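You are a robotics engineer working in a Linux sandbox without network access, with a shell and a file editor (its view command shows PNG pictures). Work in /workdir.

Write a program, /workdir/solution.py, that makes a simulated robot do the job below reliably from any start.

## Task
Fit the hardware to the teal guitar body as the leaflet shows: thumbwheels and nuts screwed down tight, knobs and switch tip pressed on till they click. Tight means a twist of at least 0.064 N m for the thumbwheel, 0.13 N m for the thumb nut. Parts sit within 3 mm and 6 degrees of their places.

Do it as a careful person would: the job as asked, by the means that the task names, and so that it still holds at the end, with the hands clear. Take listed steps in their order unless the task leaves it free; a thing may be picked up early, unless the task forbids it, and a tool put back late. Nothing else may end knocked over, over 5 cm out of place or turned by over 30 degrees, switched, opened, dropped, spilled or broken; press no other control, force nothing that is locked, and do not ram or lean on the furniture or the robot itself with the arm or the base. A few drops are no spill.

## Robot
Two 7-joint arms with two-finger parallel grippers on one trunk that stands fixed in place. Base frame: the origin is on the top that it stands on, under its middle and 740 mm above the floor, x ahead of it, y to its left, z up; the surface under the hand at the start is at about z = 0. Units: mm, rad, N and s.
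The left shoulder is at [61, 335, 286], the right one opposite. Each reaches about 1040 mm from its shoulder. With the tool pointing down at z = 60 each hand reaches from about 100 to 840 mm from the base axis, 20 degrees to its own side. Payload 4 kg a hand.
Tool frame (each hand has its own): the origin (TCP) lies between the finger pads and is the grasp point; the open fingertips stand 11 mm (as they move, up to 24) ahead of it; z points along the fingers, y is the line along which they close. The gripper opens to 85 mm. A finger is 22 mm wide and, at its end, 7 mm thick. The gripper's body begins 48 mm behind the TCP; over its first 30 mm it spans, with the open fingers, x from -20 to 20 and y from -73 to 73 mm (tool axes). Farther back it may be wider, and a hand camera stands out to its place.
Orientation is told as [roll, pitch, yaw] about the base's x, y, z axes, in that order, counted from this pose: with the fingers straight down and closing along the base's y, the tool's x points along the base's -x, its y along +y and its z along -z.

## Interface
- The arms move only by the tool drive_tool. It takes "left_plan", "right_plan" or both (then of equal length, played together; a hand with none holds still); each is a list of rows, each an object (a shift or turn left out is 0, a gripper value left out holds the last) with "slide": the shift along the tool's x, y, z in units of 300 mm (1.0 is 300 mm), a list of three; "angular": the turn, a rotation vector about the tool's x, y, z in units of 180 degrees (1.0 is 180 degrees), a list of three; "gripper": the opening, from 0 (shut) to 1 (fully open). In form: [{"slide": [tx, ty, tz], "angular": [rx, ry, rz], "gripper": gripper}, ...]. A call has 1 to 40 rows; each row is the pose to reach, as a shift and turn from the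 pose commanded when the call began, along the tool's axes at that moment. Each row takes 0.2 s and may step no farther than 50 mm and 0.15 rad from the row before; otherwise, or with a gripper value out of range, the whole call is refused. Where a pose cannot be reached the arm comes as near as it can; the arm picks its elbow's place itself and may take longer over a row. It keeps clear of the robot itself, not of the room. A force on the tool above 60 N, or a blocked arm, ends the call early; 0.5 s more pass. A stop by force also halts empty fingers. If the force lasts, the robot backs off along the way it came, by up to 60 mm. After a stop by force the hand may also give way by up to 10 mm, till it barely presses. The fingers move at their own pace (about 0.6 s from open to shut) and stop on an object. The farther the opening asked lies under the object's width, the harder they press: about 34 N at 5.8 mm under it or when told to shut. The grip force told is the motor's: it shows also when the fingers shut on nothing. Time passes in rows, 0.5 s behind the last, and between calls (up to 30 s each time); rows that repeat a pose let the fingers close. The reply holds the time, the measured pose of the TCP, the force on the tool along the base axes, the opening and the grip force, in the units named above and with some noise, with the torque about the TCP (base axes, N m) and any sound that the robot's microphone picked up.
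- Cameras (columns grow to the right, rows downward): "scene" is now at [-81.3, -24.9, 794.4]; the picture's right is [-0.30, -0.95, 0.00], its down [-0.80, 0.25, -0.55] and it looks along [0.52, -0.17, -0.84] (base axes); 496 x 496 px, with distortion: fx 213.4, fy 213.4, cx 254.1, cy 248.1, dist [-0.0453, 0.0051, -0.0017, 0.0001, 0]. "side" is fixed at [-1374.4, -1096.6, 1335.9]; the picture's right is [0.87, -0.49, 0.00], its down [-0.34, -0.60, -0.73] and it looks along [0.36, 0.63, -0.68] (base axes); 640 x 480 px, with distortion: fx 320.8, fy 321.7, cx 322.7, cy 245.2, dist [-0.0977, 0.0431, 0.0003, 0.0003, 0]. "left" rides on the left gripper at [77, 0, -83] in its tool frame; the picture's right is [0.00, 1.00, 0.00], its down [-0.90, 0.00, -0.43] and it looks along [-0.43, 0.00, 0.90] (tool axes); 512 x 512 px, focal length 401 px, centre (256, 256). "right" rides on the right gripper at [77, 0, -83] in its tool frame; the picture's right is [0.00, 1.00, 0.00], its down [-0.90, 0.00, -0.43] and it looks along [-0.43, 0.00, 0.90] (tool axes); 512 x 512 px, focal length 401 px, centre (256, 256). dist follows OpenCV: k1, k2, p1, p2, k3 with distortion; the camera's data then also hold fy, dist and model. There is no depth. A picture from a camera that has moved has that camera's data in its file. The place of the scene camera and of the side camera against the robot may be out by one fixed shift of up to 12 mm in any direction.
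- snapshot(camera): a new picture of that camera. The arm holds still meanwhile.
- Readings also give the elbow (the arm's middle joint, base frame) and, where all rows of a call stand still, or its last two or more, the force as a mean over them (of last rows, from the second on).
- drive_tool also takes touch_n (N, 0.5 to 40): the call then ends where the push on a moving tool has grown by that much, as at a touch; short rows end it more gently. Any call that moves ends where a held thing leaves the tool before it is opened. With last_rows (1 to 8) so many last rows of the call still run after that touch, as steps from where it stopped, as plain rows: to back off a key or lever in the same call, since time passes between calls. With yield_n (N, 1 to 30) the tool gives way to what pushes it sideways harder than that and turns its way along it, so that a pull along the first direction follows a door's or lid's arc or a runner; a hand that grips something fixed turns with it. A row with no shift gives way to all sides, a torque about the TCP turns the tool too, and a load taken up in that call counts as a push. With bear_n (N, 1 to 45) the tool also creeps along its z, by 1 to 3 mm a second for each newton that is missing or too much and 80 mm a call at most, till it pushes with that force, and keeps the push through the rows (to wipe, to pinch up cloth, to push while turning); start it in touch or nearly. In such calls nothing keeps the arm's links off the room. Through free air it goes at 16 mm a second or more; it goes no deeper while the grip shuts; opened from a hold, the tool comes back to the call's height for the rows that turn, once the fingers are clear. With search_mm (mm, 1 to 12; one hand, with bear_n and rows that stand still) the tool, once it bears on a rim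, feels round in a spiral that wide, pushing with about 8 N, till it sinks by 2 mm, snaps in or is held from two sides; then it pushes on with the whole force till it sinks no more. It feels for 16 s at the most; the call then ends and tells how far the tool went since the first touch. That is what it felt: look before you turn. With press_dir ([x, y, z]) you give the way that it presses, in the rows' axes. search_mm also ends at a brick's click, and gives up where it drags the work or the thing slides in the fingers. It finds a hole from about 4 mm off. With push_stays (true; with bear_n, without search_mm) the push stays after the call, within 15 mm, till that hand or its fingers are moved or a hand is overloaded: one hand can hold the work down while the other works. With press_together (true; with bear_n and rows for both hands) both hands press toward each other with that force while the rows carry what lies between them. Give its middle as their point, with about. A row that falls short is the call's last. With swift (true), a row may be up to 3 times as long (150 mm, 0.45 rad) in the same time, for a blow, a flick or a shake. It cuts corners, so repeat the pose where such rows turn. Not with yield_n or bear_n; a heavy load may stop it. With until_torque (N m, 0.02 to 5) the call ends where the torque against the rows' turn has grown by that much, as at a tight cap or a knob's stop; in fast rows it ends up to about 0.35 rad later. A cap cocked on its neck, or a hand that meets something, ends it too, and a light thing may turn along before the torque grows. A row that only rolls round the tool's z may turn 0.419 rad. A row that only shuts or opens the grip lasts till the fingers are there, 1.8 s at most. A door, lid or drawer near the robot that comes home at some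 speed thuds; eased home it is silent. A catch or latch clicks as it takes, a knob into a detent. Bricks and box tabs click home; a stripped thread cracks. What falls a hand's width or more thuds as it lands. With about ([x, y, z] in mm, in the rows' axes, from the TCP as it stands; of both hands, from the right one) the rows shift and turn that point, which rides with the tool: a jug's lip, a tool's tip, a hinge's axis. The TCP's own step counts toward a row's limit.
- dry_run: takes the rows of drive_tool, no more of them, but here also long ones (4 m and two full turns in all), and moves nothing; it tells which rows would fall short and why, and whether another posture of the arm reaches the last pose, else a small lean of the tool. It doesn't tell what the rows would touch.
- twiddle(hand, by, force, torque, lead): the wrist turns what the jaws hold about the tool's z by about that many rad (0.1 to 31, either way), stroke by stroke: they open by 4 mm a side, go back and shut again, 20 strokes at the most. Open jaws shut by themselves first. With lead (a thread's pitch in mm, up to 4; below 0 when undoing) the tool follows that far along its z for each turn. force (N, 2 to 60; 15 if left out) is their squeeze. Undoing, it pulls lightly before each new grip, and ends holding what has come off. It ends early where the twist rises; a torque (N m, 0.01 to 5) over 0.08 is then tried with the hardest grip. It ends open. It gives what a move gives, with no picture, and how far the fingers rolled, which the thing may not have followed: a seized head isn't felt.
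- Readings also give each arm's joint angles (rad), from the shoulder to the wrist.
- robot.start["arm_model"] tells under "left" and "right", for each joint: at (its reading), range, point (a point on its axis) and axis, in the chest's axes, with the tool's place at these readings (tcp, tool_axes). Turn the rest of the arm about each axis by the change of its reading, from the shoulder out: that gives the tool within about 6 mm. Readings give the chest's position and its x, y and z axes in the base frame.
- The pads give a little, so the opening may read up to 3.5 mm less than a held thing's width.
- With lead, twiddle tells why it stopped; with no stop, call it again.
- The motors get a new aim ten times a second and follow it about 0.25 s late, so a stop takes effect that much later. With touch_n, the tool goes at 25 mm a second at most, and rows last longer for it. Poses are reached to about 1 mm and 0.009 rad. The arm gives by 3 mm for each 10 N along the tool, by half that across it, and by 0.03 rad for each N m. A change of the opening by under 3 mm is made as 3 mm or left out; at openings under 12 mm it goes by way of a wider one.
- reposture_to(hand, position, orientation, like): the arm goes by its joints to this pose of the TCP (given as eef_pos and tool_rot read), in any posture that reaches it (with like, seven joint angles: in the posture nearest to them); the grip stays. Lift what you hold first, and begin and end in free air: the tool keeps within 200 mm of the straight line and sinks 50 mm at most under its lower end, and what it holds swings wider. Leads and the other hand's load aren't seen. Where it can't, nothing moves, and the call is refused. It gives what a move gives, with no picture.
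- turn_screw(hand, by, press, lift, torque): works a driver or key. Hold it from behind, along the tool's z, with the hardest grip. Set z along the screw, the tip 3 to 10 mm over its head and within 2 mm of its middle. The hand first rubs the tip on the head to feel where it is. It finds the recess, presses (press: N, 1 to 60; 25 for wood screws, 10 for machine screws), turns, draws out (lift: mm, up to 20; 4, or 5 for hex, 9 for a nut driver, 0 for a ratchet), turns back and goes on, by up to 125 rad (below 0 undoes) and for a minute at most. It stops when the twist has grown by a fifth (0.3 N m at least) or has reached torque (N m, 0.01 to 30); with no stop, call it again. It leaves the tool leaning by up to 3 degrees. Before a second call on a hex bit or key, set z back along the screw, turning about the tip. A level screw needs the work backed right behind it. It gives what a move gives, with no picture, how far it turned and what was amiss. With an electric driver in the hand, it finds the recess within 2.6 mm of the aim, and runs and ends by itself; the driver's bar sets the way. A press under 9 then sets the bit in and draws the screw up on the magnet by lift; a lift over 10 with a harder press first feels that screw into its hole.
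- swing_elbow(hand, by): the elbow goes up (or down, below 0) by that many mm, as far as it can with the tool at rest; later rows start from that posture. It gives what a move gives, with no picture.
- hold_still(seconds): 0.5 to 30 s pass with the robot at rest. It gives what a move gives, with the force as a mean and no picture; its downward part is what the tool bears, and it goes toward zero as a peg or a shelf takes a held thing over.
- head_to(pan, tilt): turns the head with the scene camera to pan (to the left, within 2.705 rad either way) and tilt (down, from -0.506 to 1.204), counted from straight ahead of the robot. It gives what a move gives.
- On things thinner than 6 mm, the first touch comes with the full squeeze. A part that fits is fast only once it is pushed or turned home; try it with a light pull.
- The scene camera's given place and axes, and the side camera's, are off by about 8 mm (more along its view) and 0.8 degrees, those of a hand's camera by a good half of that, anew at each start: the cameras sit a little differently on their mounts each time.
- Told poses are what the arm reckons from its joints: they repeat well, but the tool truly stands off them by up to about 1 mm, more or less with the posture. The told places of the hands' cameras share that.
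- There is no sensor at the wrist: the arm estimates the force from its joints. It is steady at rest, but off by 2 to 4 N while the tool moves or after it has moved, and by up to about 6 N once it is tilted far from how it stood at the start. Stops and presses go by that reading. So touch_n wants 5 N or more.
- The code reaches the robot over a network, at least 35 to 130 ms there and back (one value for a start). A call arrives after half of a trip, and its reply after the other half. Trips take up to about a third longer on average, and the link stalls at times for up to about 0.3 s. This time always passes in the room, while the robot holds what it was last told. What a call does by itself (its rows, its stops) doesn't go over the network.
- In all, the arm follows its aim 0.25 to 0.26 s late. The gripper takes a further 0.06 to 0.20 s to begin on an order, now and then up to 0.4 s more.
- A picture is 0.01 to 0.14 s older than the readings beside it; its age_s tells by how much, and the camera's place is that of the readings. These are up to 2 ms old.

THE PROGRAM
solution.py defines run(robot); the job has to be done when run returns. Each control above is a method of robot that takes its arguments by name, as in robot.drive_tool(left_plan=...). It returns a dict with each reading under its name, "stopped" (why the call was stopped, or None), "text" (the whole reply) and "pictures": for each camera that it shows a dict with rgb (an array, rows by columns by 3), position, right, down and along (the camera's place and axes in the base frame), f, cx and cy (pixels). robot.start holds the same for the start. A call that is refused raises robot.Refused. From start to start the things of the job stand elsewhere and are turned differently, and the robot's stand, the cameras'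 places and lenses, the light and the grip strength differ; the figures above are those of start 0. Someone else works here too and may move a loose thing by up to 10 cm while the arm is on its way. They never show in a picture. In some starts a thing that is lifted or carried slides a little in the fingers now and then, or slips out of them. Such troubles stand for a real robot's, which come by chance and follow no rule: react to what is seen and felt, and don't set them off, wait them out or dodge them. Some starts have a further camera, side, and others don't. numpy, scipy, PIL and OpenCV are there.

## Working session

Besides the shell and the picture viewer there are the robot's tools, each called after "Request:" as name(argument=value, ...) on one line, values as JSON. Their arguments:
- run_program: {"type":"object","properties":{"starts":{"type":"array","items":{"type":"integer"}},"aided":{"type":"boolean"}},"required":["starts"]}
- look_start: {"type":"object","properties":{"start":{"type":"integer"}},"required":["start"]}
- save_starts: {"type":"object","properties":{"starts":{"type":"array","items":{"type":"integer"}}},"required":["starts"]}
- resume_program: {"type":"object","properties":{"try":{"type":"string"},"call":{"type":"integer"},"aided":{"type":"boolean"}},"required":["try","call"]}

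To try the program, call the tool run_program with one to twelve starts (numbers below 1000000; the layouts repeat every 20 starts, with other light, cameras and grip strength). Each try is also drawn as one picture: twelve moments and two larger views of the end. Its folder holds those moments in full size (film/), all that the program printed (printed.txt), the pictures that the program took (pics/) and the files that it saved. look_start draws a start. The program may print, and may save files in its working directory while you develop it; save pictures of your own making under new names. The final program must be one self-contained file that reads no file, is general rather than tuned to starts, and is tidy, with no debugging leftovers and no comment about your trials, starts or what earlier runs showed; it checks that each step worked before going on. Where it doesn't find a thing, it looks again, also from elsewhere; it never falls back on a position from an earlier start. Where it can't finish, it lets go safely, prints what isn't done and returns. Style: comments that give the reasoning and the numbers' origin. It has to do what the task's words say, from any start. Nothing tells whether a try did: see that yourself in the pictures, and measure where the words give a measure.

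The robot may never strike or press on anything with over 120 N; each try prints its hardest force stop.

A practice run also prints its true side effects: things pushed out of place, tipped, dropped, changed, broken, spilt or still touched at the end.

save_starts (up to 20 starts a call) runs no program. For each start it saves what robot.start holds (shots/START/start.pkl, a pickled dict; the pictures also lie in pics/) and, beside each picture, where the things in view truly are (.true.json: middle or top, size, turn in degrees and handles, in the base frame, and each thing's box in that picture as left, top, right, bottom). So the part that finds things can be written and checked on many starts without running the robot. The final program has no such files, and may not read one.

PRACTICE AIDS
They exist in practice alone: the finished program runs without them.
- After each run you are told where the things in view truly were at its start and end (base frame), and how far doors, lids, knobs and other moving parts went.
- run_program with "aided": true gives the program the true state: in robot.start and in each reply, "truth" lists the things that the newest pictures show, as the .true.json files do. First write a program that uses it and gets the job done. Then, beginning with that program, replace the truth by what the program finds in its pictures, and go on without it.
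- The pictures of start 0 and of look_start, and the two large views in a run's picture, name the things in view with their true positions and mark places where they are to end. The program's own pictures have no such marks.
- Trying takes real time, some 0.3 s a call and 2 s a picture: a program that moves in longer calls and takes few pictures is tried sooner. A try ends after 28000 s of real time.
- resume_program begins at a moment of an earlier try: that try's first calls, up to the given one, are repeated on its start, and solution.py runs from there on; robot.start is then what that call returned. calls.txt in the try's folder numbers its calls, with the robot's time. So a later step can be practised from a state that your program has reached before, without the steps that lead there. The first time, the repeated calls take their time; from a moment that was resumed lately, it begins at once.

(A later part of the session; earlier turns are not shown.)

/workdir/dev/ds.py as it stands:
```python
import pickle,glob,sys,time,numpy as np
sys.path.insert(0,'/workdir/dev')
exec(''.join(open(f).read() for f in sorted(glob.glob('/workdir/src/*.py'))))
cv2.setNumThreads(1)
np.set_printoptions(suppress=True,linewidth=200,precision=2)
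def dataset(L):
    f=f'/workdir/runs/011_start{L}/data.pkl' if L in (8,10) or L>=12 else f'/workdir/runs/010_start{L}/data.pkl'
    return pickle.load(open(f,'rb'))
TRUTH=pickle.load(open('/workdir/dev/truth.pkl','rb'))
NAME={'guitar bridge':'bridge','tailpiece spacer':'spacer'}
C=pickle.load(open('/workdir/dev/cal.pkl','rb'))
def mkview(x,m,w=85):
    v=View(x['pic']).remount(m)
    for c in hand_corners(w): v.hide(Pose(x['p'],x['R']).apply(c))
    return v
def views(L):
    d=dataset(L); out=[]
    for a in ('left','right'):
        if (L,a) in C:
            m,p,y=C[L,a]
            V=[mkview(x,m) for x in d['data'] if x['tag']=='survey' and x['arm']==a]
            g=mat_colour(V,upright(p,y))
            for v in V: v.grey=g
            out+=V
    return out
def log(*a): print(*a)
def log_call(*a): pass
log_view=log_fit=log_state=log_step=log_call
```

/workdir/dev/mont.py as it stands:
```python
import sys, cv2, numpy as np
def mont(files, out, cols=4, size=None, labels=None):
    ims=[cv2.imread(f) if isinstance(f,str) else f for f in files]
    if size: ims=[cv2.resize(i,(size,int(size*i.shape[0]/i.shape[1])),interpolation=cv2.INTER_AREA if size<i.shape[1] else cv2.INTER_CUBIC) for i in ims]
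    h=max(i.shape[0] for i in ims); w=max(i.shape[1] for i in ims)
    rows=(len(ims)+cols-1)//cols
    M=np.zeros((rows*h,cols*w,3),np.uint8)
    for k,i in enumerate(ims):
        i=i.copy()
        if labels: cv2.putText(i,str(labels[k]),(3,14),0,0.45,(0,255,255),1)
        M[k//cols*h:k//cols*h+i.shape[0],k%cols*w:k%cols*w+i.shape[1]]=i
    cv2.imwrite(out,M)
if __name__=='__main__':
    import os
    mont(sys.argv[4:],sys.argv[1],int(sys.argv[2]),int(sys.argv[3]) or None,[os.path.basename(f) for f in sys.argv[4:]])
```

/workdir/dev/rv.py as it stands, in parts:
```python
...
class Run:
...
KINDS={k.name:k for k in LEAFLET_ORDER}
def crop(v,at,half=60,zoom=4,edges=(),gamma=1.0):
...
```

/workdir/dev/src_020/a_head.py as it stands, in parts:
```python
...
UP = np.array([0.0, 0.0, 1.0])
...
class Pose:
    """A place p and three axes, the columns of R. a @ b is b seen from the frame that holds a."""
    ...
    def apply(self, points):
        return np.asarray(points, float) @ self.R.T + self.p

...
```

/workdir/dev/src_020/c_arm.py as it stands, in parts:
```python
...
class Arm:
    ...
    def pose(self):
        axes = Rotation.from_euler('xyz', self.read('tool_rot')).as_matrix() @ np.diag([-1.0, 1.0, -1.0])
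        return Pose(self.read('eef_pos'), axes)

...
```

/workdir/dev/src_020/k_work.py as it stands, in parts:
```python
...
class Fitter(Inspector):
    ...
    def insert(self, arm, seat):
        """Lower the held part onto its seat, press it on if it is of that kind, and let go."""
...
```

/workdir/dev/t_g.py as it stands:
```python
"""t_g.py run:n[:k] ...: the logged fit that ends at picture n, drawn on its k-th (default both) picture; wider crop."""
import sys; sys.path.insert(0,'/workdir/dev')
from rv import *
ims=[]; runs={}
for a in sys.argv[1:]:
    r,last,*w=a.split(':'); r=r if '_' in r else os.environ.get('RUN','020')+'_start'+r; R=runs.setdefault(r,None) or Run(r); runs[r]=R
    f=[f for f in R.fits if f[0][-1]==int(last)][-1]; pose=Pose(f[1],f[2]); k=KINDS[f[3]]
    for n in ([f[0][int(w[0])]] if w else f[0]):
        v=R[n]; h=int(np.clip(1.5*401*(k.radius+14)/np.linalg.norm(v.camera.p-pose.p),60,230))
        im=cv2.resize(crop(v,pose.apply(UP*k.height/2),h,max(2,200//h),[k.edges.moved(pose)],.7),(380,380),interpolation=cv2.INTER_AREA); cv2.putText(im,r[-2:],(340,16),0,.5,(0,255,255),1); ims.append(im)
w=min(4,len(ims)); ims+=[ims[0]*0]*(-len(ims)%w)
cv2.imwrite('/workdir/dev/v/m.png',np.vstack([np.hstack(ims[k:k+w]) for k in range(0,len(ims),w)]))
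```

```bash
cd /workdir; sed -n 112,172p runs/020_start48/log.txt | grep -v "twiddle {" | cut -c1-170; echo ======; sed -n 105,192p runs/020_start51/log.txt | grep -v "twiddle {\|dry run\|touch_n\|---" | cut -c1-170
```

```text
   937 #63 twiddled 6.28 None off [-0.55  0.09 -0.67] way 0.05 width 27.7 F [-1.6 -0.2  0. ]
   970 #63 twiddled 6.28 None off [-0.55 -0.01 -0.57] way 0.05 width 27.7 F [-1.7  1.  -0.7]
  1004 #63 twiddled 6.28 None off [-0.15 -0.41 -0.77] way 0.05 width 27.7 F [-2.8  0.7  1. ]
  1037 #63 twiddled 6.28 None off [-0.35  0.19 -0.47] way 0.05 width 27.7 F [-0.4  0.  -0.4]
  1070 #63 twiddled 6.28 None off [-0.65  0.59 -0.77] way 0.05 width 27.7 F [-2.5  0.5  1.7]
  1104 #63 twiddled 6.28 None off [-0.65 -0.61 -0.47] way 0.05 width 27.7 F [-1.3 -1.8  0.2]
  1138 #63 twiddled 6.28 None off [-0.45  0.09 -0.37] way 0.05 width 27.7 F [-1.4  0.5  0. ]
  1171 #63 twiddled 6.28 None off [-0.75  0.49 -0.87] way 0.05 width 27.7 F [-0.7  1.1  0.2]
  1204 #63 twiddled 6.28 None off [-1.35 -0.81 -0.27] way 0.05 width 27.7 F [-2.9 -0.3 -0.2]
  1238 #63 twiddled 6.28 None off [-0.65 -0.51 -1.37] way 0.05 width 27.7 F [-2.5 -0.7 -1. ]
  1272 #63 twiddled 6.28 None off [-1.35 -0.31 -0.97] way 0.05 width 27.7 F [-3.   1.1  0.5]
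  1288 #65 body off [ 0.07  0.07 -0.  ] 0.0 match [0.8  0.57] points 812
  1288 #65 seat thumbwheel off [ 0.32 -0.76 -0.44] angle 0.0 match [0.71 0.69]
  1288 #65 --- thumbwheel [-41.  37.   2.]
  1299 #67 body off [-0.12 -0.04 -0.33] 0.12 match [0.82 0.66] points 595
  1299 #67 seat thumbwheel off [ 0.68 -1.02 -1.26] angle 0.0 match [0.62 0.7 ]
  1328 #67 twiddled 6.28 None off [-0.2  -0.13 -0.42] way 0 width 28.7 F [-2.1  0.4  0.3]
  1362 #67 twiddled 6.28 None off [-0.5  -0.53 -0.82] way 0 width 28.7 F [-2.7 -0.9 -0.8]
  1395 #67 twiddled 6.28 None off [-0.8  -0.53 -0.02] way 0 width 28.7 F [-2.6 -0.1 -0.5]
  1429 #67 twiddled 6.28 None off [0.3  0.97 0.38] way 0 width 28.7 F [-3.8 -1.2 -0.3]
  1462 #67 twiddled 6.28 None off [-0.1  -0.73 -0.32] way 0 width 28.7 F [-4.   0.3 -0.8]
  1496 #67 twiddled 6.28 None off [-1.2  -0.63 -0.32] way 0 width 28.7 F [-2.2 -0.1 -0.5]
  1530 #67 twiddled 6.28 None off [ 0.2  -0.33 -0.22] way 0 width 28.7 F [-3.  -1.1  0.9]
  1563 #67 twiddled 6.28 None off [ 1.   -0.13 -0.62] way 0 width 28.7 F [-4.6 -0.7  1.2]
  1597 #67 twiddled 6.28 None off [ 0.3  -0.03 -0.62] way 0 width 28.7 F [-3.3 -1.2  1. ]
  1631 #67 twiddled 6.28 None off [-0.5  -0.83 -0.62] way 0 width 28.7 F [-2.6 -0.3 -0.4]
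  1664 #67 twiddled 6.28 None off [-0.9  -0.53 -0.82] way 0 width 28.7 F [-2.4 -0.7 -0.8]
  1698 #67 twiddled 6.28 None off [-0.9  -0.63 -0.32] way 0 width 28.7 F [-2.5 -1.2 -0.5]
  1731 #67 twiddled 6.28 None off [ 0.3   0.57 -0.12] way 0 width 28.7 F [-2.6 -1.2  1.1]
  1765 #67 twiddled 6.28 None off [ 0.1  -0.33 -0.02] way 0 width 28.7 F [-2.8 -0.2 -0.2]
  1781 #69 body off [-0.02 -0.15  0.13] -0.06 match [0.82 0.7 ] points 579
  1781 #69 seat thumbwheel off [ 0.51 -0.34  0.04] angle 0.0 match [0.67 0.69]
  1781 #69 --- thumbwheel [-41.  37.   2.]
  1781 #69 GAVE UP Traceback (most recent call last):
  File "solution.py", line 2537, in run
    if gave < 4: fitter.fit(kind, seat)
======
   913 #75 === DROP thumbwheel row 15 at [314.33 124.73 119.58] now [355.5  51.3 120.9]
   913 #75 TROUBLE the left arm was stopped on its way: dropped
   927 #77 seek thumbwheel [(0.88, 291.0, 169.0, 5.0, 0), (0.78, 292.0, 169.0, 7.0, 0), (0.37, 332.0, 275.0, 5.0, 0)]
   927 #77 found thumbwheel [291.46 169.19   6.  ] 0.0   0.88
   930 #77    truth {'name': 'thumbwheel', 'centre': [312.0, 3.0, 52.0], 'yaw': -140.0, 'tilt': 0, 'foot_top_z': [48.0, 56.0]}
   930 #77    truth {'name': 'thumbwheel', 'centre': [291.0, 168.0, 6.0], 'yaw': -64.0, 'tilt': 180, 'foot_top_z': [2.0, 10.0]}
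   932 #77 move thumbwheel right cost 1.59 w 19.16 lean 0.0 from [291.46 169.19   6.  ] to [385.84   3.93  47.44]
   960 #79 loose thumbwheel at [290.95 168.91   5.29] off [-0.51 -0.28 -0.71] 0.0 match 0.91 paint 1.0
   964 #79 down 0.03 [0.15 0.09 0.03] lift 0.7
   967 #79 shut 18.4 of 19.16 moved [ 0.05  0.09 -0.07] lift 0.8
   978 #81 held thumbwheel [-0.13  0.14 -0.1 ] [ 0.    0.02 -0.  ] [0.87] | [-0.14  0.09 -0.14] [ 0.    1.67 -0.  ] [0.88] |
   978 #81 body off [ 0.19 -0.05  0.2 ] 0.01 match [0.8 0.7] points 998
   982 #81 above [-0.18 -0.33  3.06] 0.21 depth wanted 11.8
   986 #81 lowered [  0.42  -0.03 -18.44] 0.21 depth 18.44 force [-3.3  0.   0.9] lift -0.1
   986 #81 eased depth 18.44 lift -0.1
   998 #83 body off [ 0.13  0.21 -0.06] -0.03 match [0.78 0.59] points 872
   998 #83 seat thumbwheel off [-0.21  0.43 -0.23] angle 0.0 match [0.65 0.67]
  1007 #85 body off [-0.32 -0.15 -0.15] -0.01 match [0.78 0.61] points 869
  1007 #85 seat thumbwheel off [-0.21  0.47 -0.14] angle 0.0 match [0.61 0.68]
  1036 #85 twiddled 6.28 None off [-0.04 -0.74 -0.47] way 0 width 28.8 F [ 0.1  1.6 -1.6]
  1070 #85 twiddled 6.28 None off [ 1.16 -0.04 -0.07] way 0 width 27.6 F [-1.4  1.  -0.1]
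  1103 #85 twiddled 6.28 None off [-0.54 -0.64 -0.77] way 0 width 27.6 F [-0.2  1.9  1.9]
  1136 #85 twiddled 6.28 None off [-0.64 -0.74  0.43] way 0 width 27.6 F [-0.3  2.9 -1. ]
  1170 #85 twiddled 6.28 None off [-0.24 -0.34 -0.67] way 0 width 27.6 F [ 0.3  1.3 -0.4]
  1204 #85 twiddled 6.28 None off [ 0.06 -0.14  0.73] way 0 width 27.6 F [1.8 0.7 0.5]
  1237 #85 twiddled 6.28 None off [-0.54 -0.74 -0.47] way 0 width 27.6 F [-0.1  1.5  1. ]
  1270 #85 twiddled 6.28 None off [ 0.16 -0.74 -0.47] way 0 width 27.6 F [-0.2  1.4  1.4]
  1303 #85 twiddled 6.28 None off [ 0.06 -0.84 -0.27] way 0 width 27.6 F [-2.5  0.4  0.7]
  1337 #85 twiddled 6.28 None off [ 0.46 -0.54 -0.27] way 0 width 28.0 F [-1.   1.8 -0.2]
  1372 #85 twiddled 6.28 None off [ 0.26 -0.24  0.13] way 0 width 27.6 F [ 0.9  1.4 -0.2]
  1405 #85 twiddled 6.28 None off [-0.54 -0.44 -0.67] way 0 width 27.6 F [-0.1  0.4  0.2]
  1438 #85 twiddled 6.28 None off [ 0.36 -1.44 -0.37] way 0 width 27.6 F [0.5 1.  0.9]
  1471 #85 twiddled 6.28 None off [ 1.26 -0.14  0.33] way 0 width 27.6 F [-1.4  1.2  1. ]
  1488 #87 body off [ 0.01 -0.01  0.11] 0.02 match [0.79 0.61] points 840
  1488 #87 seat thumbwheel off [ 0.46  0.12 -0.49] angle 0.0 match [0.67 0.69]
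  1498 #89 body off [ 0.24  0.01 -0.  ] -0.03 match [0.81 0.5 ] points 816
  1498 #89 seat thumbwheel off [ 0.35  0.16 -0.07] angle 0.0 match [0.76 0.73]
  1527 #89 twiddled 6.28 None off [-0.19 -0.14 -0.35] way 0 width 28.8 F [-0.5  2.2  0.7]
  1561 #89 twiddled 6.28 None off [-0.09 -0.24 -0.55] way 0 width 28.8 F [-0.7  3.1  0.4]
  1594 #89 twiddled 6.28 None off [-0.09 -0.84 -0.05] way 0 width 28.8 F [-0.1  3.2  1.2]
  1628 #89 twiddled 6.28 None off [-0.19 -0.64  0.15] way 0 width 27.6 F [-0.5  2.7  1.1]
  1661 #89 twiddled 6.28 None off [1.31 0.06 0.55] way 0 width 27.6 F [-0.1  1.1  1.1]
  1695 #89 twiddled 6.28 None off [ 0.11 -0.54 -0.45] way 0 width 27.6 F [-0.9  0.6 -0.2]
  1729 #89 twiddled 6.28 None off [ 0.01 -1.04 -0.35] way 0 width 27.6 F [-0.8  1.3  1.4]
  1762 #89 twiddled 6.28 None off [-0.49 -0.54  0.05] way 0 width 27.6 F [0.2 0.4 0.5]
  1796 #89 twiddled 6.28 None off [ 0.51  0.06 -0.55] way 0 width 27.6 F [-0.1  3.2  3.3]
  1830 #89 twiddled 6.28 None off [ 0.61 -0.34 -0.15] way 0 width 27.6 F [0.  2.4 1.4]
  1863 #89 twiddled 6.28 None off [ 1.01 -0.34 -0.25] way 0 width 27.6 F [-0.7  2.4 -1. ]
  1897 #89 twiddled 6.28 None off [ 0.21 -0.54 -0.65] way 0 width 27.6 F [-1.2  2.3  1. ]
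  1930 #89 twiddled 6.28 None off [ 0.11 -0.64 -0.15] way 0 width 28.0 F [-0.7  1.8  1.1]
  1964 #89 twiddled 6.28 None off [ 0.41 -0.24 -0.25] way 0 width 27.6 F [-1.3  2.6  2.4]
  1980 #91 body off [-0.1   0.03  0.06] 0.07 match [0.81 0.5 ] points 830
  1980 #91 seat thumbwheel off [0.11 0.49 1.13] angle 0.0 match [0.51 0.74]
  1980 #91 GAVE UP Traceback (most recent call last):
  File "solution.py", line 2537, in run
    if gave < 4: fitter.fit(kind, seat)
```

```bash
cd /workdir; grep -h "truth" runs/020_start*/log.txt | grep -E "'(thumbwheel|spacer|thumb nut|tailpiece|switch ring|pickup ring)'" | grep -v "'tilt': 0," | sort | uniq | cut -c1-170 | head -50; sed -n 28,146p runs/020_start36/log.txt | grep -v "twiddle {\|dry run\|touch_n\|---\|twiddled\|held\|body off" | cut -c1-170
```

```text
   314 #37    truth {'name': 'pickup ring', 'centre': [101.0, -580.0, 5.0], 'yaw': 58.0, 'tilt': 1, 'foot_top_z': [0.0, 11.0]}
   473 #57    truth {'name': 'pickup ring', 'centre': [332.0, -476.0, 5.0], 'yaw': -47.0, 'tilt': 2, 'foot_top_z': [0.0, 11.0]}
   513 #61    truth {'name': 'pickup ring', 'centre': [332.0, -476.0, 5.0], 'yaw': -47.0, 'tilt': 2, 'foot_top_z': [0.0, 11.0]}
   527 #61    truth {'name': 'pickup ring', 'centre': [101.0, -580.0, 5.0], 'yaw': 58.0, 'tilt': 1, 'foot_top_z': [0.0, 11.0]}
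   575 #62    truth {'name': 'pickup ring', 'centre': [497.0, -420.0, 6.0], 'yaw': -161.0, 'tilt': 180, 'foot_top_z': [2.0, 10.0]}
   637 #69    truth {'name': 'pickup ring', 'centre': [367.0, -402.0, 20.0], 'yaw': -92.0, 'tilt': 38, 'foot_top_z': [2.0, 38.0]}
   676 #72    truth {'name': 'pickup ring', 'centre': [315.0, -316.0, 6.0], 'yaw': 66.0, 'tilt': 180, 'foot_top_z': [2.0, 10.0]}
   676 #72    truth {'name': 'pickup ring', 'centre': [349.0, -89.0, 50.0], 'yaw': -90.0, 'tilt': 180, 'foot_top_z': [46.0, 54.0]}
   693 #71    truth {'name': 'pickup ring', 'centre': [310.0, -317.0, 6.0], 'yaw': -111.0, 'tilt': 180, 'foot_top_z': [2.0, 10.0]}
   729 #76    truth {'name': 'pickup ring', 'centre': [349.0, -89.0, 50.0], 'yaw': -90.0, 'tilt': 180, 'foot_top_z': [46.0, 54.0]}
   739 #55    truth {'name': 'thumbwheel', 'centre': [289.0, 18.0, 50.0], 'yaw': 52.0, 'tilt': 180, 'foot_top_z': [46.0, 54.0]}
   740 #85    truth {'name': 'pickup ring', 'centre': [101.0, -580.0, 5.0], 'yaw': 58.0, 'tilt': 1, 'foot_top_z': [0.0, 11.0]}
   792 #74    truth {'name': 'pickup ring', 'centre': [450.0, -291.0, 18.0], 'yaw': -77.0, 'tilt': 14, 'foot_top_z': [2.0, 33.0]}
   824 #86    truth {'name': 'pickup ring', 'centre': [154.0, -481.0, 5.0], 'yaw': 167.0, 'tilt': 2, 'foot_top_z': [0.0, 10.0]}
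   892 #75    truth {'name': 'thumbwheel', 'centre': [236.0, 202.0, 11.0], 'yaw': 77.0, 'tilt': 90, 'foot_top_z': [-2.0, 23.0]}
   930 #77    truth {'name': 'thumbwheel', 'centre': [291.0, 168.0, 6.0], 'yaw': -64.0, 'tilt': 180, 'foot_top_z': [2.0, 10.0]}
   982 #111    truth {'name': 'pickup ring', 'centre': [101.0, -580.0, 5.0], 'yaw': 58.0, 'tilt': 1, 'foot_top_z': [0.0, 11.0]}
  1106 #99    truth {'name': 'thumbwheel', 'centre': [236.0, 202.0, 11.0], 'yaw': 77.0, 'tilt': 90, 'foot_top_z': [-2.0, 23.0]}
  1121 #127    truth {'name': 'pickup ring', 'centre': [101.0, -580.0, 5.0], 'yaw': 58.0, 'tilt': 1, 'foot_top_z': [0.0, 11.0]}
  1138 #99    truth {'name': 'pickup ring', 'centre': [332.0, -476.0, 5.0], 'yaw': -47.0, 'tilt': 2, 'foot_top_z': [0.0, 11.0]}
  1173 #131    truth {'name': 'pickup ring', 'centre': [101.0, -580.0, 5.0], 'yaw': 58.0, 'tilt': 1, 'foot_top_z': [0.0, 11.0]}
  1272 #141    truth {'name': 'pickup ring', 'centre': [101.0, -580.0, 5.0], 'yaw': 58.0, 'tilt': 1, 'foot_top_z': [0.0, 11.0]}
  1272 #141    truth {'name': 'pickup ring', 'centre': [546.0, -572.0, 4.0], 'yaw': -109.0, 'tilt': 180, 'foot_top_z': [0.0, 8.0]}
  1320 #145    truth {'name': 'pickup ring', 'centre': [101.0, -580.0, 5.0], 'yaw': 58.0, 'tilt': 1, 'foot_top_z': [0.0, 11.0]}
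  1360 #149    truth {'name': 'pickup ring', 'centre': [101.0, -580.0, 5.0], 'yaw': 58.0, 'tilt': 1, 'foot_top_z': [0.0, 11.0]}
  1418 #155    truth {'name': 'pickup ring', 'centre': [101.0, -580.0, 5.0], 'yaw': 58.0, 'tilt': 1, 'foot_top_z': [0.0, 11.0]}
  1424 #164    truth {'name': 'pickup ring', 'centre': [348.0, -185.0, 50.0], 'yaw': -90.0, 'tilt': 180, 'foot_top_z': [46.0, 54.0]}
  1424 #164    truth {'name': 'switch ring', 'centre': [530.0, -505.0, 11.0], 'yaw': -102.0, 'tilt': 40, 'foot_top_z': [-4.0, 26.0]}
  1480 #103    truth {'name': 'tailpiece', 'centre': [315.0, 66.0, 8.0], 'yaw': 78.0, 'tilt': 180, 'foot_top_z': [2.0, 14.0]}
  1485 #132    truth {'name': 'pickup ring', 'centre': [271.0, -196.0, 26.0], 'yaw': -16.0, 'tilt': 90, 'foot_top_z': [2.0, 50.0]}
  1485 #132    truth {'name': 'pickup ring', 'centre': [332.0, -476.0, 5.0], 'yaw': -47.0, 'tilt': 2, 'foot_top_z': [0.0, 11.0]}
  1510 #171    truth {'name': 'pickup ring', 'centre': [348.0, -185.0, 50.0], 'yaw': -90.0, 'tilt': 180, 'foot_top_z': [46.0, 54.0]}
  1512 #165    truth {'name': 'pickup ring', 'centre': [133.0, -545.0, 6.0], 'yaw': -118.0, 'tilt': 180, 'foot_top_z': [2.0, 10.0]}
  1540 #179    truth {'name': 'switch ring', 'centre': [424.0, -431.0, 4.0], 'yaw': -5.0, 'tilt': 180, 'foot_top_z': [2.0, 5.0]}
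  1655 #154    truth {'name': 'pickup ring', 'centre': [271.0, -196.0, 26.0], 'yaw': -16.0, 'tilt': 90, 'foot_top_z': [2.0, 50.0]}
  1721 #167    truth {'name': 'pickup ring', 'centre': [349.0, -89.0, 50.0], 'yaw': -90.0, 'tilt': 180, 'foot_top_z': [46.0, 54.0]}
  1780 #170    truth {'name': 'pickup ring', 'centre': [271.0, -196.0, 26.0], 'yaw': -16.0, 'tilt': 90, 'foot_top_z': [2.0, 50.0]}
  1847 #200    truth {'name': 'switch ring', 'centre': [435.0, -282.0, 8.0], 'yaw': -74.0, 'tilt': 17, 'foot_top_z': [1.0, 15.0]}
  1888 #186    truth {'name': 'pickup ring', 'centre': [271.0, -196.0, 26.0], 'yaw': -16.0, 'tilt': 90, 'foot_top_z': [2.0, 50.0]}
  2009 #202    truth {'name': 'pickup ring', 'centre': [271.0, -196.0, 26.0], 'yaw': -16.0, 'tilt': 90, 'foot_top_z': [2.0, 50.0]}
  2111 #213    truth {'name': 'pickup ring', 'centre': [300.0, -335.0, 50.0], 'yaw': -89.0, 'tilt': 180, 'foot_top_z': [46.0, 54.0]}
  2111 #213    truth {'name': 'switch ring', 'centre': [362.0, -470.0, 4.0], 'yaw': 33.0, 'tilt': 180, 'foot_top_z': [2.0, 5.0]}
  2117 #218    truth {'name': 'pickup ring', 'centre': [271.0, -196.0, 26.0], 'yaw': -16.0, 'tilt': 90, 'foot_top_z': [2.0, 50.0]}
  2159 #217    truth {'name': 'pickup ring', 'centre': [300.0, -335.0, 50.0], 'yaw': -89.0, 'tilt': 180, 'foot_top_z': [46.0, 54.0]}
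  2159 #217    truth {'name': 'switch ring', 'centre': [360.0, -461.0, 4.0], 'yaw': 67.0, 'tilt': 180, 'foot_top_z': [2.0, 5.0]}
  2231 #234    truth {'name': 'pickup ring', 'centre': [271.0, -196.0, 26.0], 'yaw': -16.0, 'tilt': 90, 'foot_top_z': [2.0, 50.0]}
  2252 #198    truth {'name': 'thumb nut', 'centre': [358.0, 372.0, 11.0], 'yaw': -164.0, 'tilt': 90, 'foot_top_z': [-2.0, 23.0]}
  2341 #250    truth {'name': 'pickup ring', 'centre': [271.0, -196.0, 26.0], 'yaw': -16.0, 'tilt': 90, 'foot_top_z': [2.0, 50.0]}
  2991 #321    truth {'name': 'pickup ring', 'centre': [271.0, -196.0, 26.0], 'yaw': -16.0, 'tilt': 90, 'foot_top_z': [2.0, 50.0]}
  2991 #321    truth {'name': 'switch ring', 'centre': [395.0, -188.0, 4.0], 'yaw': 86.0, 'tilt': 180, 'foot_top_z': [2.0, 5.0]}
   266 #35 down 0.41 [0.17 0.   0.41] lift -1.3
   269 #35 shut 18.9 of 19.16 moved [0.07 0.   0.31] lift -1.4
   279 #35 === DROP thumbwheel row 8 at [188.07 309.84 120.46] now [222.8 226.7 119.4]
   279 #35 TROUBLE the left arm was stopped on its way: dropped
   292 #37 seek thumbwheel [(0.74, 169.0, 327.0, 4.0, 0), (0.65, 168.0, 328.0, 2.0, 0), (0.44, 210.0, 232.0, 11.0, 90)]
   292 #37 found thumbwheel [168.77 327.3    4.  ] -0.0   0.74
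   296 #37    truth {'name': 'thumbwheel', 'centre': [167.0, 327.0, 4.0], 'yaw': -74.0, 'tilt': 0, 'foot_top_z': [0.0, 8.0]}
   296 #37    truth {'name': 'thumbwheel', 'centre': [151.0, 338.0, 4.0], 'yaw': 0.0, 'tilt': 0, 'foot_top_z': [0.0, 8.0]}
   298 #37 move thumbwheel right cost 3.91 w 19.16 lean -0.45 from [168.77 327.3    4.  ] to [313.04  52.95  47.77]
   307 #37    by way of [ 311.2  -854.28  327.4 ] True False
   307 #37    by way of [ 347.6 -768.2  327.4] True False
   307 #37    by way of [350.07  11.98 130.77] True True
   329 #39 loose thumbwheel at [166.9  327.33   4.09] off [-1.88  0.03  0.09] 0.0 match 0.82 paint 1.0
   332 #39 down -0.26 [-0.02  0.22 -0.26] lift 0.5
   335 #39 shut 18.9 of 19.16 moved [-0.02  0.12 -0.26] lift 0.7
   352 #41 above [-0.05 -0.25  3.36] 0.41 depth wanted 11.8
   356 #41 lowered [  0.25   0.05 -12.74] 0.36 depth 12.73 force [1.8 0.  0.8] lift 0.0
   356 #41 eased depth 12.73 lift 0.0
   367 #43 seat thumbwheel off [ 0.03 -0.25  5.11] angle 0.0 match [0.74 0.72]
   378 #45 seat thumbwheel off [ 0.02 -0.11  5.07] angle 0.0 match [0.72 0.72]
   607 #47 seat thumbwheel off [-0.06 -0.08  0.09] angle 0.0 match [0.75 0.73]
   607 #47 move thumbwheel right cost 2.71 w 19.16 lean -0.45 from [151.95 339.39   4.  ] to [385.94  52.91  47.98]
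   617 #49 loose thumbwheel at [150.7  337.88   3.84] off [-1.24 -1.52 -0.16] -0.0 match 0.84 paint 1.0
   620 #49 down -0.61 [ 0.15 -0.07 -0.61] lift -0.4
   624 #49 shut 17.7 of 19.16 moved [0.25 0.03 0.79] lift 0.0
   628 #49        drive_tool {} -> None | heard: thud
   633 #49 === DROP thumbwheel row 3 at [155.1  336.8  121.53] now [197.5 266.  121.2]
   633 #49 TROUBLE the right arm was stopped on its way: dropped
   657 #51 seek thumbwheel [(0.82, 153.0, 342.0, 4.0, 0), (0.74, 151.0, 343.0, 2.0, 0), (0.44, 213.0, 233.0, 5.0, 0)]
   657 #51 found thumbwheel [153.31 342.43   4.  ] 0.0   0.82
   661 #51    truth {'name': 'thumbwheel', 'centre': [151.0, 342.0, 4.0], 'yaw': 19.0, 'tilt': 0, 'foot_top_z': [0.0, 8.0]}
   661 #51 move thumbwheel right cost 2.94 w 19.16 lean -0.45 from [153.31 342.43   4.  ] to [385.94  52.91  47.98]
   683 #53 loose thumbwheel at [152.28 341.96   4.86] off [-1.03 -0.47  0.86] 0.0 match 0.83 paint 1.0
   687 #53 down 0.47 [ 0.67 -0.25  0.47] lift 0.2
   690 #53 shut 18.0 of 19.16 moved [ 0.77 -0.25  0.67] lift 1.0
   694 #53        drive_tool {} -> None | heard: thud
   699 #53 === DROP thumbwheel row 8 at [243.19 197.04 121.42] now [307.9  89.3 119.4]
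   699 #53 TROUBLE the right arm was stopped on its way: dropped
   722 #55 seek thumbwheel [(0.44, 396.0, 246.0, -11.0, 55), (0.4, 311.0, 103.0, 56.0, 90), (0.38, 153.0, 239.0, 6.0, 52)]
   757 #59 seek thumbwheel [(0.48, 609.0, 221.0, 11.0, 90), (0.41, 234.0, 207.0, 4.0, 0), (0.38, 388.0, 244.0, 6.0, 0)]
   769 #60        swing_elbow {'hand': 'right', 'by': 300} -> None | right hand out of reach, approached as far as the arm can: row 1
   786 #63 seek thumbwheel [(0.47, 609.0, 221.0, 11.0, 90), (0.38, 388.0, 243.0, 7.0, 0), (0.38, 388.0, 243.0, 7.0, 0)]
   812 #66        swing_elbow {'hand': 'left', 'by': 300} -> None | left hand out of reach, approached as far as the arm can: row 1
   820 #67 seek thumbwheel [(0.47, 609.0, 221.0, 11.0, 90), (0.39, 388.0, 243.0, 8.0, 0), (0.39, 388.0, 243.0, 8.0, 0)]
   846 #71 seek thumbwheel [(0.39, 213.0, 233.0, 6.0, 0), (0.38, 213.0, 233.0, 6.0, 0), (0.38, 213.0, 233.0, 6.0, 0)]
   877 #75 seek thumbwheel [(0.4, 213.0, 233.0, 6.0, 0), (0.39, 213.0, 233.0, 6.0, 0), (0.39, 213.0, 233.0, 6.0, 0)]
   877 #75 found thumbwheel [213.39 232.77   6.  ] -0.0   0.4
   892 #75    truth {'name': 'thumbwheel', 'centre': [312.0, 53.0, 52.0], 'yaw': 19.0, 'tilt': 0, 'foot_top_z': [48.0, 56.0]}
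   892 #75    truth {'name': 'thumbwheel', 'centre': [236.0, 202.0, 11.0], 'yaw': 77.0, 'tilt': 90, 'foot_top_z': [-2.0, 23.0]}
   892 #75 move thumbwheel right cost 9.57 w 19.16 lean 0.75 from [213.39 232.77   6.  ] to [504.   399.98   2.  ]
   921 #77 loose thumbwheel at [214.24 232.29   6.01] off [ 0.84 -0.48  0.01] -0.0 match 0.47 paint 1.0
   944 #79 seek thumbwheel [(0.42, 213.0, 233.0, 5.0, 0), (0.39, 387.0, 243.0, 6.0, 0), (0.38, 210.0, 233.0, 10.0, 90)]
   965 #83 seek thumbwheel [(0.4, 213.0, 233.0, 5.0, 0), (0.4, 213.0, 233.0, 5.0, 0), (0.38, 388.0, 243.0, 7.0, 0)]
  1002 #87 seek thumbwheel [(0.43, 213.0, 233.0, 6.0, 0), (0.42, 213.0, 233.0, 6.0, 0), (0.42, 211.0, 233.0, 12.0, 90)]
  1030 #91 seek thumbwheel [(0.43, 214.0, 233.0, 6.0, 0), (0.43, 214.0, 233.0, 6.0, 0), (0.4, 212.0, 233.0, 12.0, 90)]
  1057 #95 seek thumbwheel [(0.42, 214.0, 233.0, 7.0, 0), (0.42, 214.0, 233.0, 7.0, 0), (0.4, 214.0, 233.0, 6.0, 0)]
  1090 #99 seek thumbwheel [(0.42, 214.0, 233.0, 7.0, 0), (0.42, 214.0, 233.0, 7.0, 0), (0.42, 214.0, 233.0, 7.0, 0)]
  1090 #99 found thumbwheel [213.82 232.6    6.  ] 0.0   0.42
  1106 #99    truth {'name': 'thumbwheel', 'centre': [312.0, 53.0, 52.0], 'yaw': 19.0, 'tilt': 0, 'foot_top_z': [48.0, 56.0]}
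  1106 #99    truth {'name': 'thumbwheel', 'centre': [236.0, 202.0, 11.0], 'yaw': 77.0, 'tilt': 90, 'foot_top_z': [-2.0, 23.0]}
  1106 #99 move thumbwheel right cost 9.53 w 19.16 lean 0.75 from [213.82 232.6    6.  ] to [504.   399.98   2.  ]
  1134 #101 loose thumbwheel at [213.92 231.99   7.34] off [ 0.11 -0.61  1.34] 0.0 match 0.41 paint 1.0
  1137 #101 down 0.25 [ 0.23 -0.34  0.25] lift 0.8
  1144 #101 shut 0.0 of 19.16 moved [ 0.33 -0.44  0.65] lift 1.5
  1144 #101 TROUBLE the fingers shut to 0 mm on a thumbwheel of 19 mm
  1150 #101 move thumbwheel left cost 7.32 w 19.16 lean -0.6 from [213.92 231.99   7.34] to [385.94  52.91  47.98]
  1179 #103 loose thumbwheel at [209.09 236.95   6.79] off [-4.84  4.95 -0.54] -0.0 match 0.39 paint 1.0
  1230 #110 loose thumbwheel at [208.75 235.61   6.87] off [-0.33 -1.33  0.87] 0.0 match 0.4 paint 1.0
  1230 #110 TROUBLE no hand had room to take a thumbwheel
  1295 #117 loose thumbwheel at [208.53 235.15   6.23] off [-0.22 -0.46 -0.64] -0.0 match 0.37 paint 1.0
  1295 #117 TROUBLE no hand had room to take a thumbwheel
  1306 #117        drive_tool {} -> None | right hand out of reach, approached as far as the arm can: row 9 (row 9: joint 6 at its end (1 is at the shoulder); short by 7.
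  1308 #117 TROUBLE the right arm was stopped on its way: a row was out of reach
  1310 #117    by way of [288.1  130.82 312.9 ] True True
  1369 #124 loose thumbwheel at [209.43 235.64   7.17] off [0.89 0.49 0.94] 0.0 match 0.37 paint 1.0
  1369 #124 TROUBLE no hand had room to take a thumbwheel
  1435 #131 loose thumbwheel at [209.29 236.24   7.96] off [-0.13  0.6   0.8 ] -0.0 match 0.41 paint 1.0
  1435 #131 TROUBLE no hand had room to take a thumbwheel
  1440 #131 GAVE UP Traceback (most recent call last):
```

```bash
cd /workdir; cat > dev/t_c.py <<'E'
"""t_c.py run:n:k ...: plain zoomed crops of logged fits."""
import sys; sys.path.insert(0,'/workdir/dev')
from rv import *
ims=[]; runs={}
for a in sys.argv[1:]:
    r,last,*w=a.split(':'); r=r if '_' in r else os.environ.get('RUN','020')+'_start'+r; R=runs.setdefault(r,None) or Run(r); runs[r]=R
    f=[f for f in R.fits if f[0][-1]==int(last)][-1]; pose=Pose(f[1],f[2]); k=KINDS[f[3]]
    for n in ([f[0][int(w[0])]] if w else f[0]):
        v=R[n]; h=int(1.15*401*(k.radius+5)/np.linalg.norm(v.camera.p-pose.p))
        im=cv2.resize(crop(v,pose.apply(UP*k.height/2),h,max(2,400//h),[],.8),(380,380),interpolation=cv2.INTER_AREA); cv2.putText(im,r[-2:]+' #%d'%n,(280,16),0,.5,(0,255,255),1); ims.append(im)
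w=min(4,len(ims)); ims+=[ims[0]*0]*(-len(ims)%w)
cv2.imwrite('/workdir/dev/v/m.png',np.vstack([np.hstack(ims[k:k+w]) for k in range(0,len(ims),w)]))
E
python dev/t_c.py 48:43 48:57 48:53 51:79; grep -n "loose pickup ring" runs/020_start{23,32,33,25}/log.txt | cut -c1-140 | head -30
```

```text
runs/020_start23/log.txt:128:   906 #96 loose pickup ring at [ 326.59 -262.57    4.83] off [  9.44 -11.16  -1.17] -0.14 match 0.61 paint 1.0
runs/020_start23/log.txt:131:   920 #98 loose pickup ring at [ 326.68 -260.97    4.33] off [ 0.09  1.59 -1.67] -0.04 match 0.91 paint 1.0
runs/020_start23/log.txt:144:   991 #102 loose pickup ring at [ 321.79 -262.98    4.31] off [ 1.15  0.36 -1.69] -0.0 match 0.94 paint 1.0
runs/020_start23/log.txt:156:  1044 #108 loose pickup ring at [ 207.97 -362.84    5.01] off [ 0.91 -0.53 -0.99] -0.0 match 0.93 paint 1.0
runs/020_start23/log.txt:168:  1113 #112 loose pickup ring at [ 214.51 -361.22    5.03] off [ 0.9  -0.54 -0.97] -0.0 match 0.95 paint 1.0
runs/020_start32/log.txt:146:  1241 #139 loose pickup ring at [ 577.25 -583.29    4.57] off [0.45 0.72 0.57] -0.0 match 0.91 paint 1.0
runs/020_start32/log.txt:159:  1286 #143 loose pickup ring at [ 545.27 -571.43    4.08] off [0.33 0.64 0.08] 0.0 match 0.92 paint 1.0
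runs/020_start32/log.txt:170:  1335 #147 loose pickup ring at [ 378.75 -493.41    6.96] off [-0.05  0.73  0.96] -0.0 match 0.95 paint 1.0
runs/020_start32/log.txt:182:  1372 #151 loose pickup ring at [ 383.36 -494.34    6.81] off [0.48 0.21 0.81] -0.0 match 0.51 paint 1.0
runs/020_start32/log.txt:189:  1399 #153 loose pickup ring at [ 395.94 -506.6     6.85] off [ 12.58 -12.26   0.04] 0.01 match 0.54 paint 0.0
runs/020_start32/log.txt:198:  1430 #157 loose pickup ring at [ 408.99 -509.57    6.23] off [-0.08  0.96  0.23] -0.0 match 0.95 paint 1.0
runs/020_start32/log.txt:210:  1481 #163 loose pickup ring at [ 100.7  -579.46    5.11] off [0.65 1.13 1.11] 0.0 match 0.85 paint 1.0
runs/020_start32/log.txt:222:  1523 #167 loose pickup ring at [ 132.6  -544.56    6.2 ] off [-0.1   1.39  2.2 ] -0.0 match 0.9 paint 1.0
runs/020_start33/log.txt:79:   504 #55 loose pickup ring at [ 549.68 -698.93    3.66] off [-0.34 -0.66 -0.34] -0.0 match 0.86 paint 1.0
runs/020_start33/log.txt:97:   652 #71 loose pickup ring at [ 367.6  -401.48   20.19] off [-0.03  0.73  0.47] 0.05 match 0.91 paint 1.0
runs/020_start33/log.txt:104:   685 #74 loose pickup ring at [ 359.43 -471.11    5.73] off [-0.44  0.64 -0.27] 0.01 match 0.96 paint 1.0
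runs/020_start33/log.txt:116:   744 #80 loose pickup ring at [  92.24 -572.84    3.92] off [-0.46 -0.2  -0.08] -0.0 match 0.89 paint 1.0
runs/020_start33/log.txt:129:   790 #84 loose pickup ring at [ 152.78 -495.89    3.47] off [-0.23 -0.07 -0.53] 0.0 match 0.91 paint 1.0
runs/020_start33/log.txt:142:   836 #88 loose pickup ring at [ 153.68 -480.59    4.75] off [-0.37  0.45  0.75] -0.0 match 0.82 paint 1.0
runs/020_start25/log.txt:110:   705 #68 loose pickup ring at [ 292.45 -249.3     5.74] off [ 1.13  0.13 -0.26] -0.0 match 0.95 paint 1.0
runs/020_start25/log.txt:122:   761 #72 loose pickup ring at [ 597.53 -278.37    3.68] off [ 0.2   0.   -0.32] -0.0 match 0.88 paint 1.0
runs/020_start25/log.txt:134:   814 #76 loose pickup ring at [ 450.25 -291.09   17.49] off [-0.17 -1.55 -1.14] -0.02 match 0.95 paint 1.0
runs/020_start25/log.txt:137:   828 #78 loose pickup ring at [ 450.35 -291.21   17.45] off [ 0.09 -0.13 -0.04] -0.0 match 0.94 paint 1.0
runs/020_start25/log.txt:144:   862 #81 loose pickup ring at [ 600.59 -307.77    4.14] off [0.64 0.39 0.14] 0.01 match 0.93 paint 1.0
runs/020_start25/log.txt:156:   928 #87 loose pickup ring at [ 286.16 -243.35    5.6 ] off [ 0.2  -0.62 -0.4 ] -0.0 match 0.97 paint 1.0
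runs/020_start25/log.txt:168:   999 #91 loose pickup ring at [ 286.34 -243.76    6.02] off [0.93 0.25 0.02] -0.0 match 0.96 paint 1.0
```

View /workdir/dev/v/m.png

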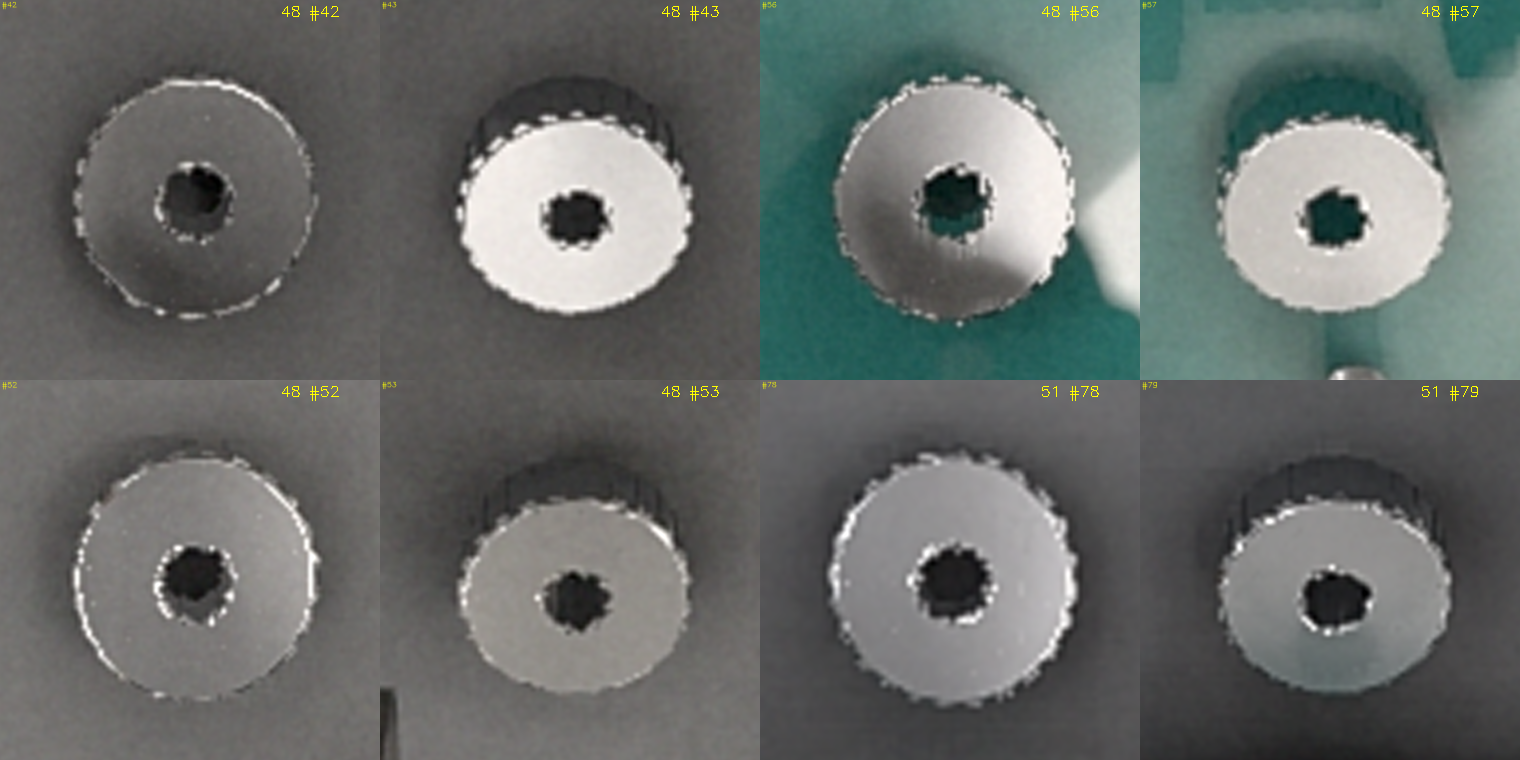

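```bash
cd /workdir; grep -n "loose tailpiece" runs/020_start50/log.txt | cut -c1-140 | head -5; grep -n "loose switch" runs/020_start33/log.txt | cut -c1-140 | head -5; python dev/t_c.py 32:139 32:143 50:105 33:181 2>&1 | tail -3
```

```text
197:  1416 #101 loose tailpiece at [484.48 257.97   6.85] off [0.45 0.39 0.85] 0.0 match 0.86 paint 1.0
209:  1525 #110 loose tailpiece at [315.21  66.52   7.13] off [ 0.75 -0.29 -0.87] 0.0 match 0.56 paint 1.0
212:  1576 #117 loose tailpiece at [315.26  66.34   7.15] off [ 0.04 -0.18  0.03] 0.0 match 0.68 paint 1.0
215:  1623 #124 loose tailpiece at [315.37  66.56   7.15] off [ 0.11  0.22 -0.  ] -0.0 match 0.69 paint 1.0
218:  1672 #131 loose tailpiece at [315.41  66.35   7.36] off [ 0.04 -0.21  0.2 ] -0.0 match 0.68 paint 1.0
215:  1506 #177 loose switch ring at [ 525.68 -581.18   15.43] off [-1.03 -0.96  1.93] -0.0 match 0.75 paint 1.0
228:  1557 #181 loose switch ring at [ 423.85 -430.59    2.74] off [-0.09 -0.06 -0.76] 0.0 match 0.76 paint 1.0
235:  1623 #188 loose switch ring at [ 423.87 -428.87    3.45] off [0.02 1.72 0.71] -0.0 match 0.6 paint 1.0
239:  1644 #190 loose switch ring at [ 424.05 -428.74    3.8 ] off [0.18 0.13 0.35] -0.0 match 0.64 paint 1.0
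246:  1678 #192 loose switch ring at [ 424.27 -425.61    3.34] off [ 0.22  3.14 -0.46] 0.0 match 0.73 paint 1.0
    f=[f for f in R.fits if f[0][-1]==int(last)][-1]; pose=Pose(f[1],f[2]); k=KINDS[f[3]]
      ~~~~~~~~~~~~~~~~~~~~~~~~~~~~~~~~~~~~~~~~~~^^^^
IndexError: list index out of range
```

```bash
cd /workdir; python dev/t_c.py 32:139 32:143 50:101 50:117 33:177 33:181 2>&1 | tail -3
```

```text
(no output)
```

View /workdir/dev/v/m.png

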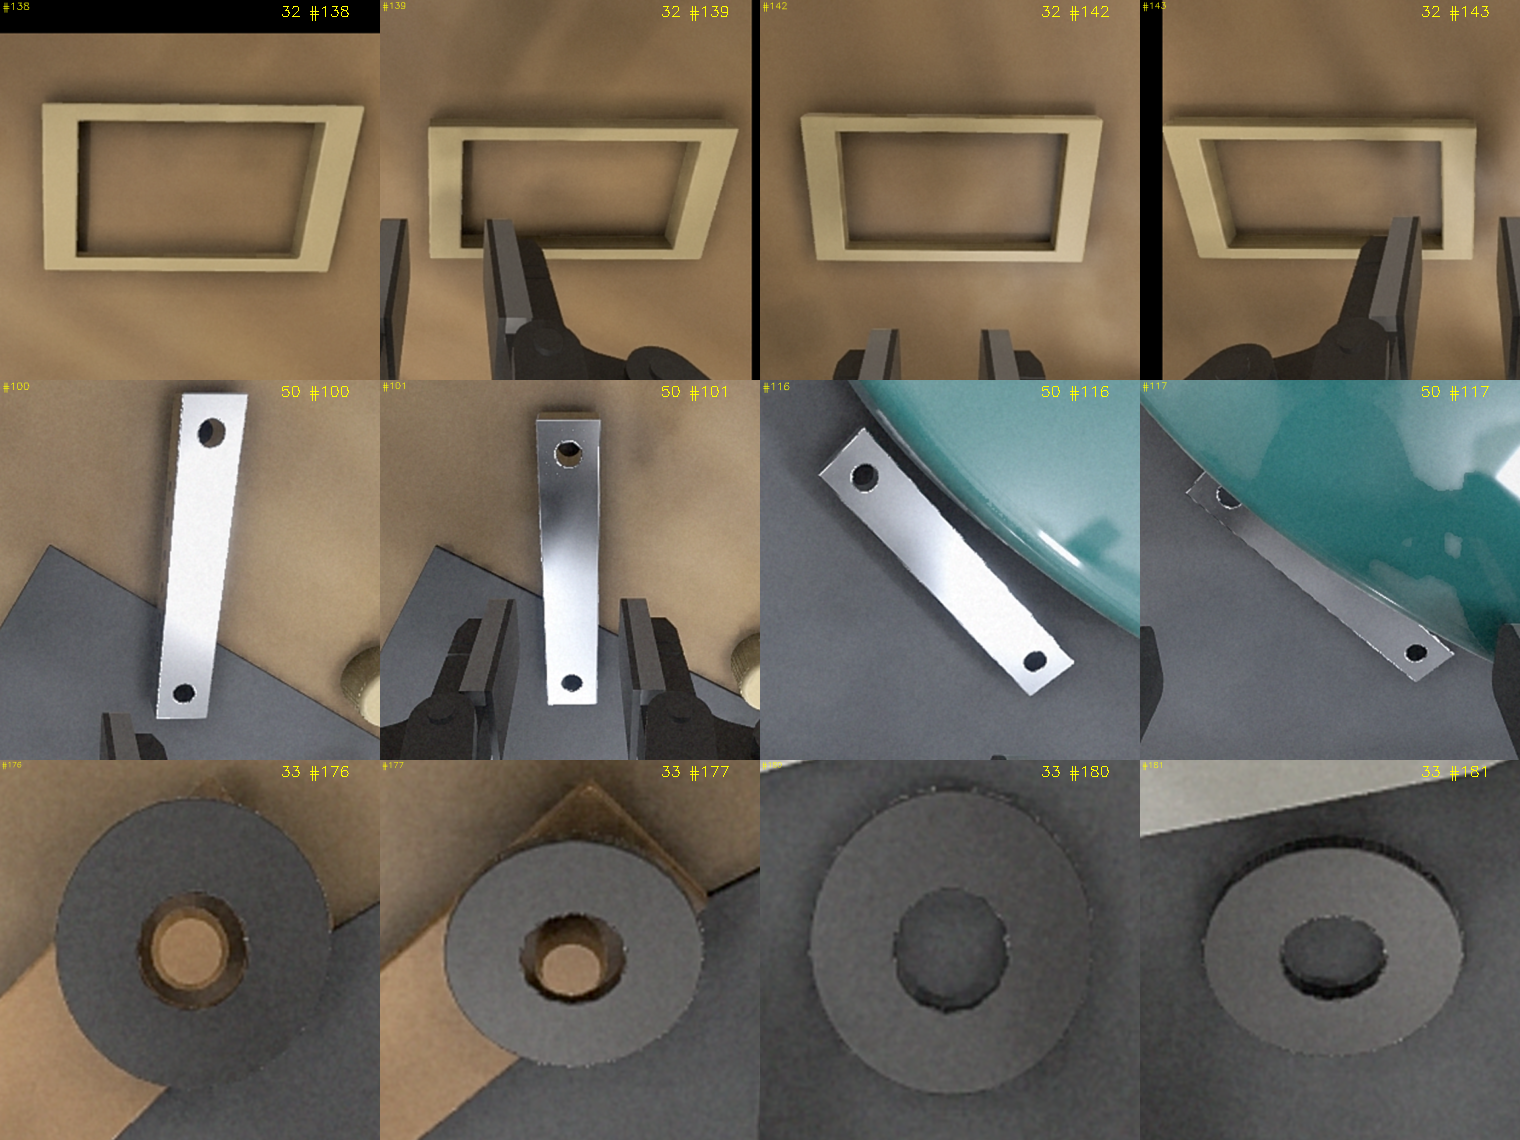

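```bash
cd /workdir; for r in 013 014 015 016 017 018 019; do for f in runs/${r}_start*/log.txt; do grep -H -E "TROUBLE.*(left the|slipped|dropped)" $f | sed 's/runs.//; s/.log.txt//' | cut -c1-60 > /tmp/x; awk -v f=$f '/--- /{k=$4" "$5} /TROUBLE.*(left the|slipp|has left)/{print f, $1, k}' $f; done; done | sed 's/runs.//; s/.log.txt//' | cut -c1-60 | column -c 200; python dev/t_g.py 23:122:0 23:122:1 26:83:0 26:83:1 33:98:0 33:98:1 25:108:0 25:108:1 35:264:0 35:264:1 21:114:0 21:114:1
```

```text
bash: column: command not found
```

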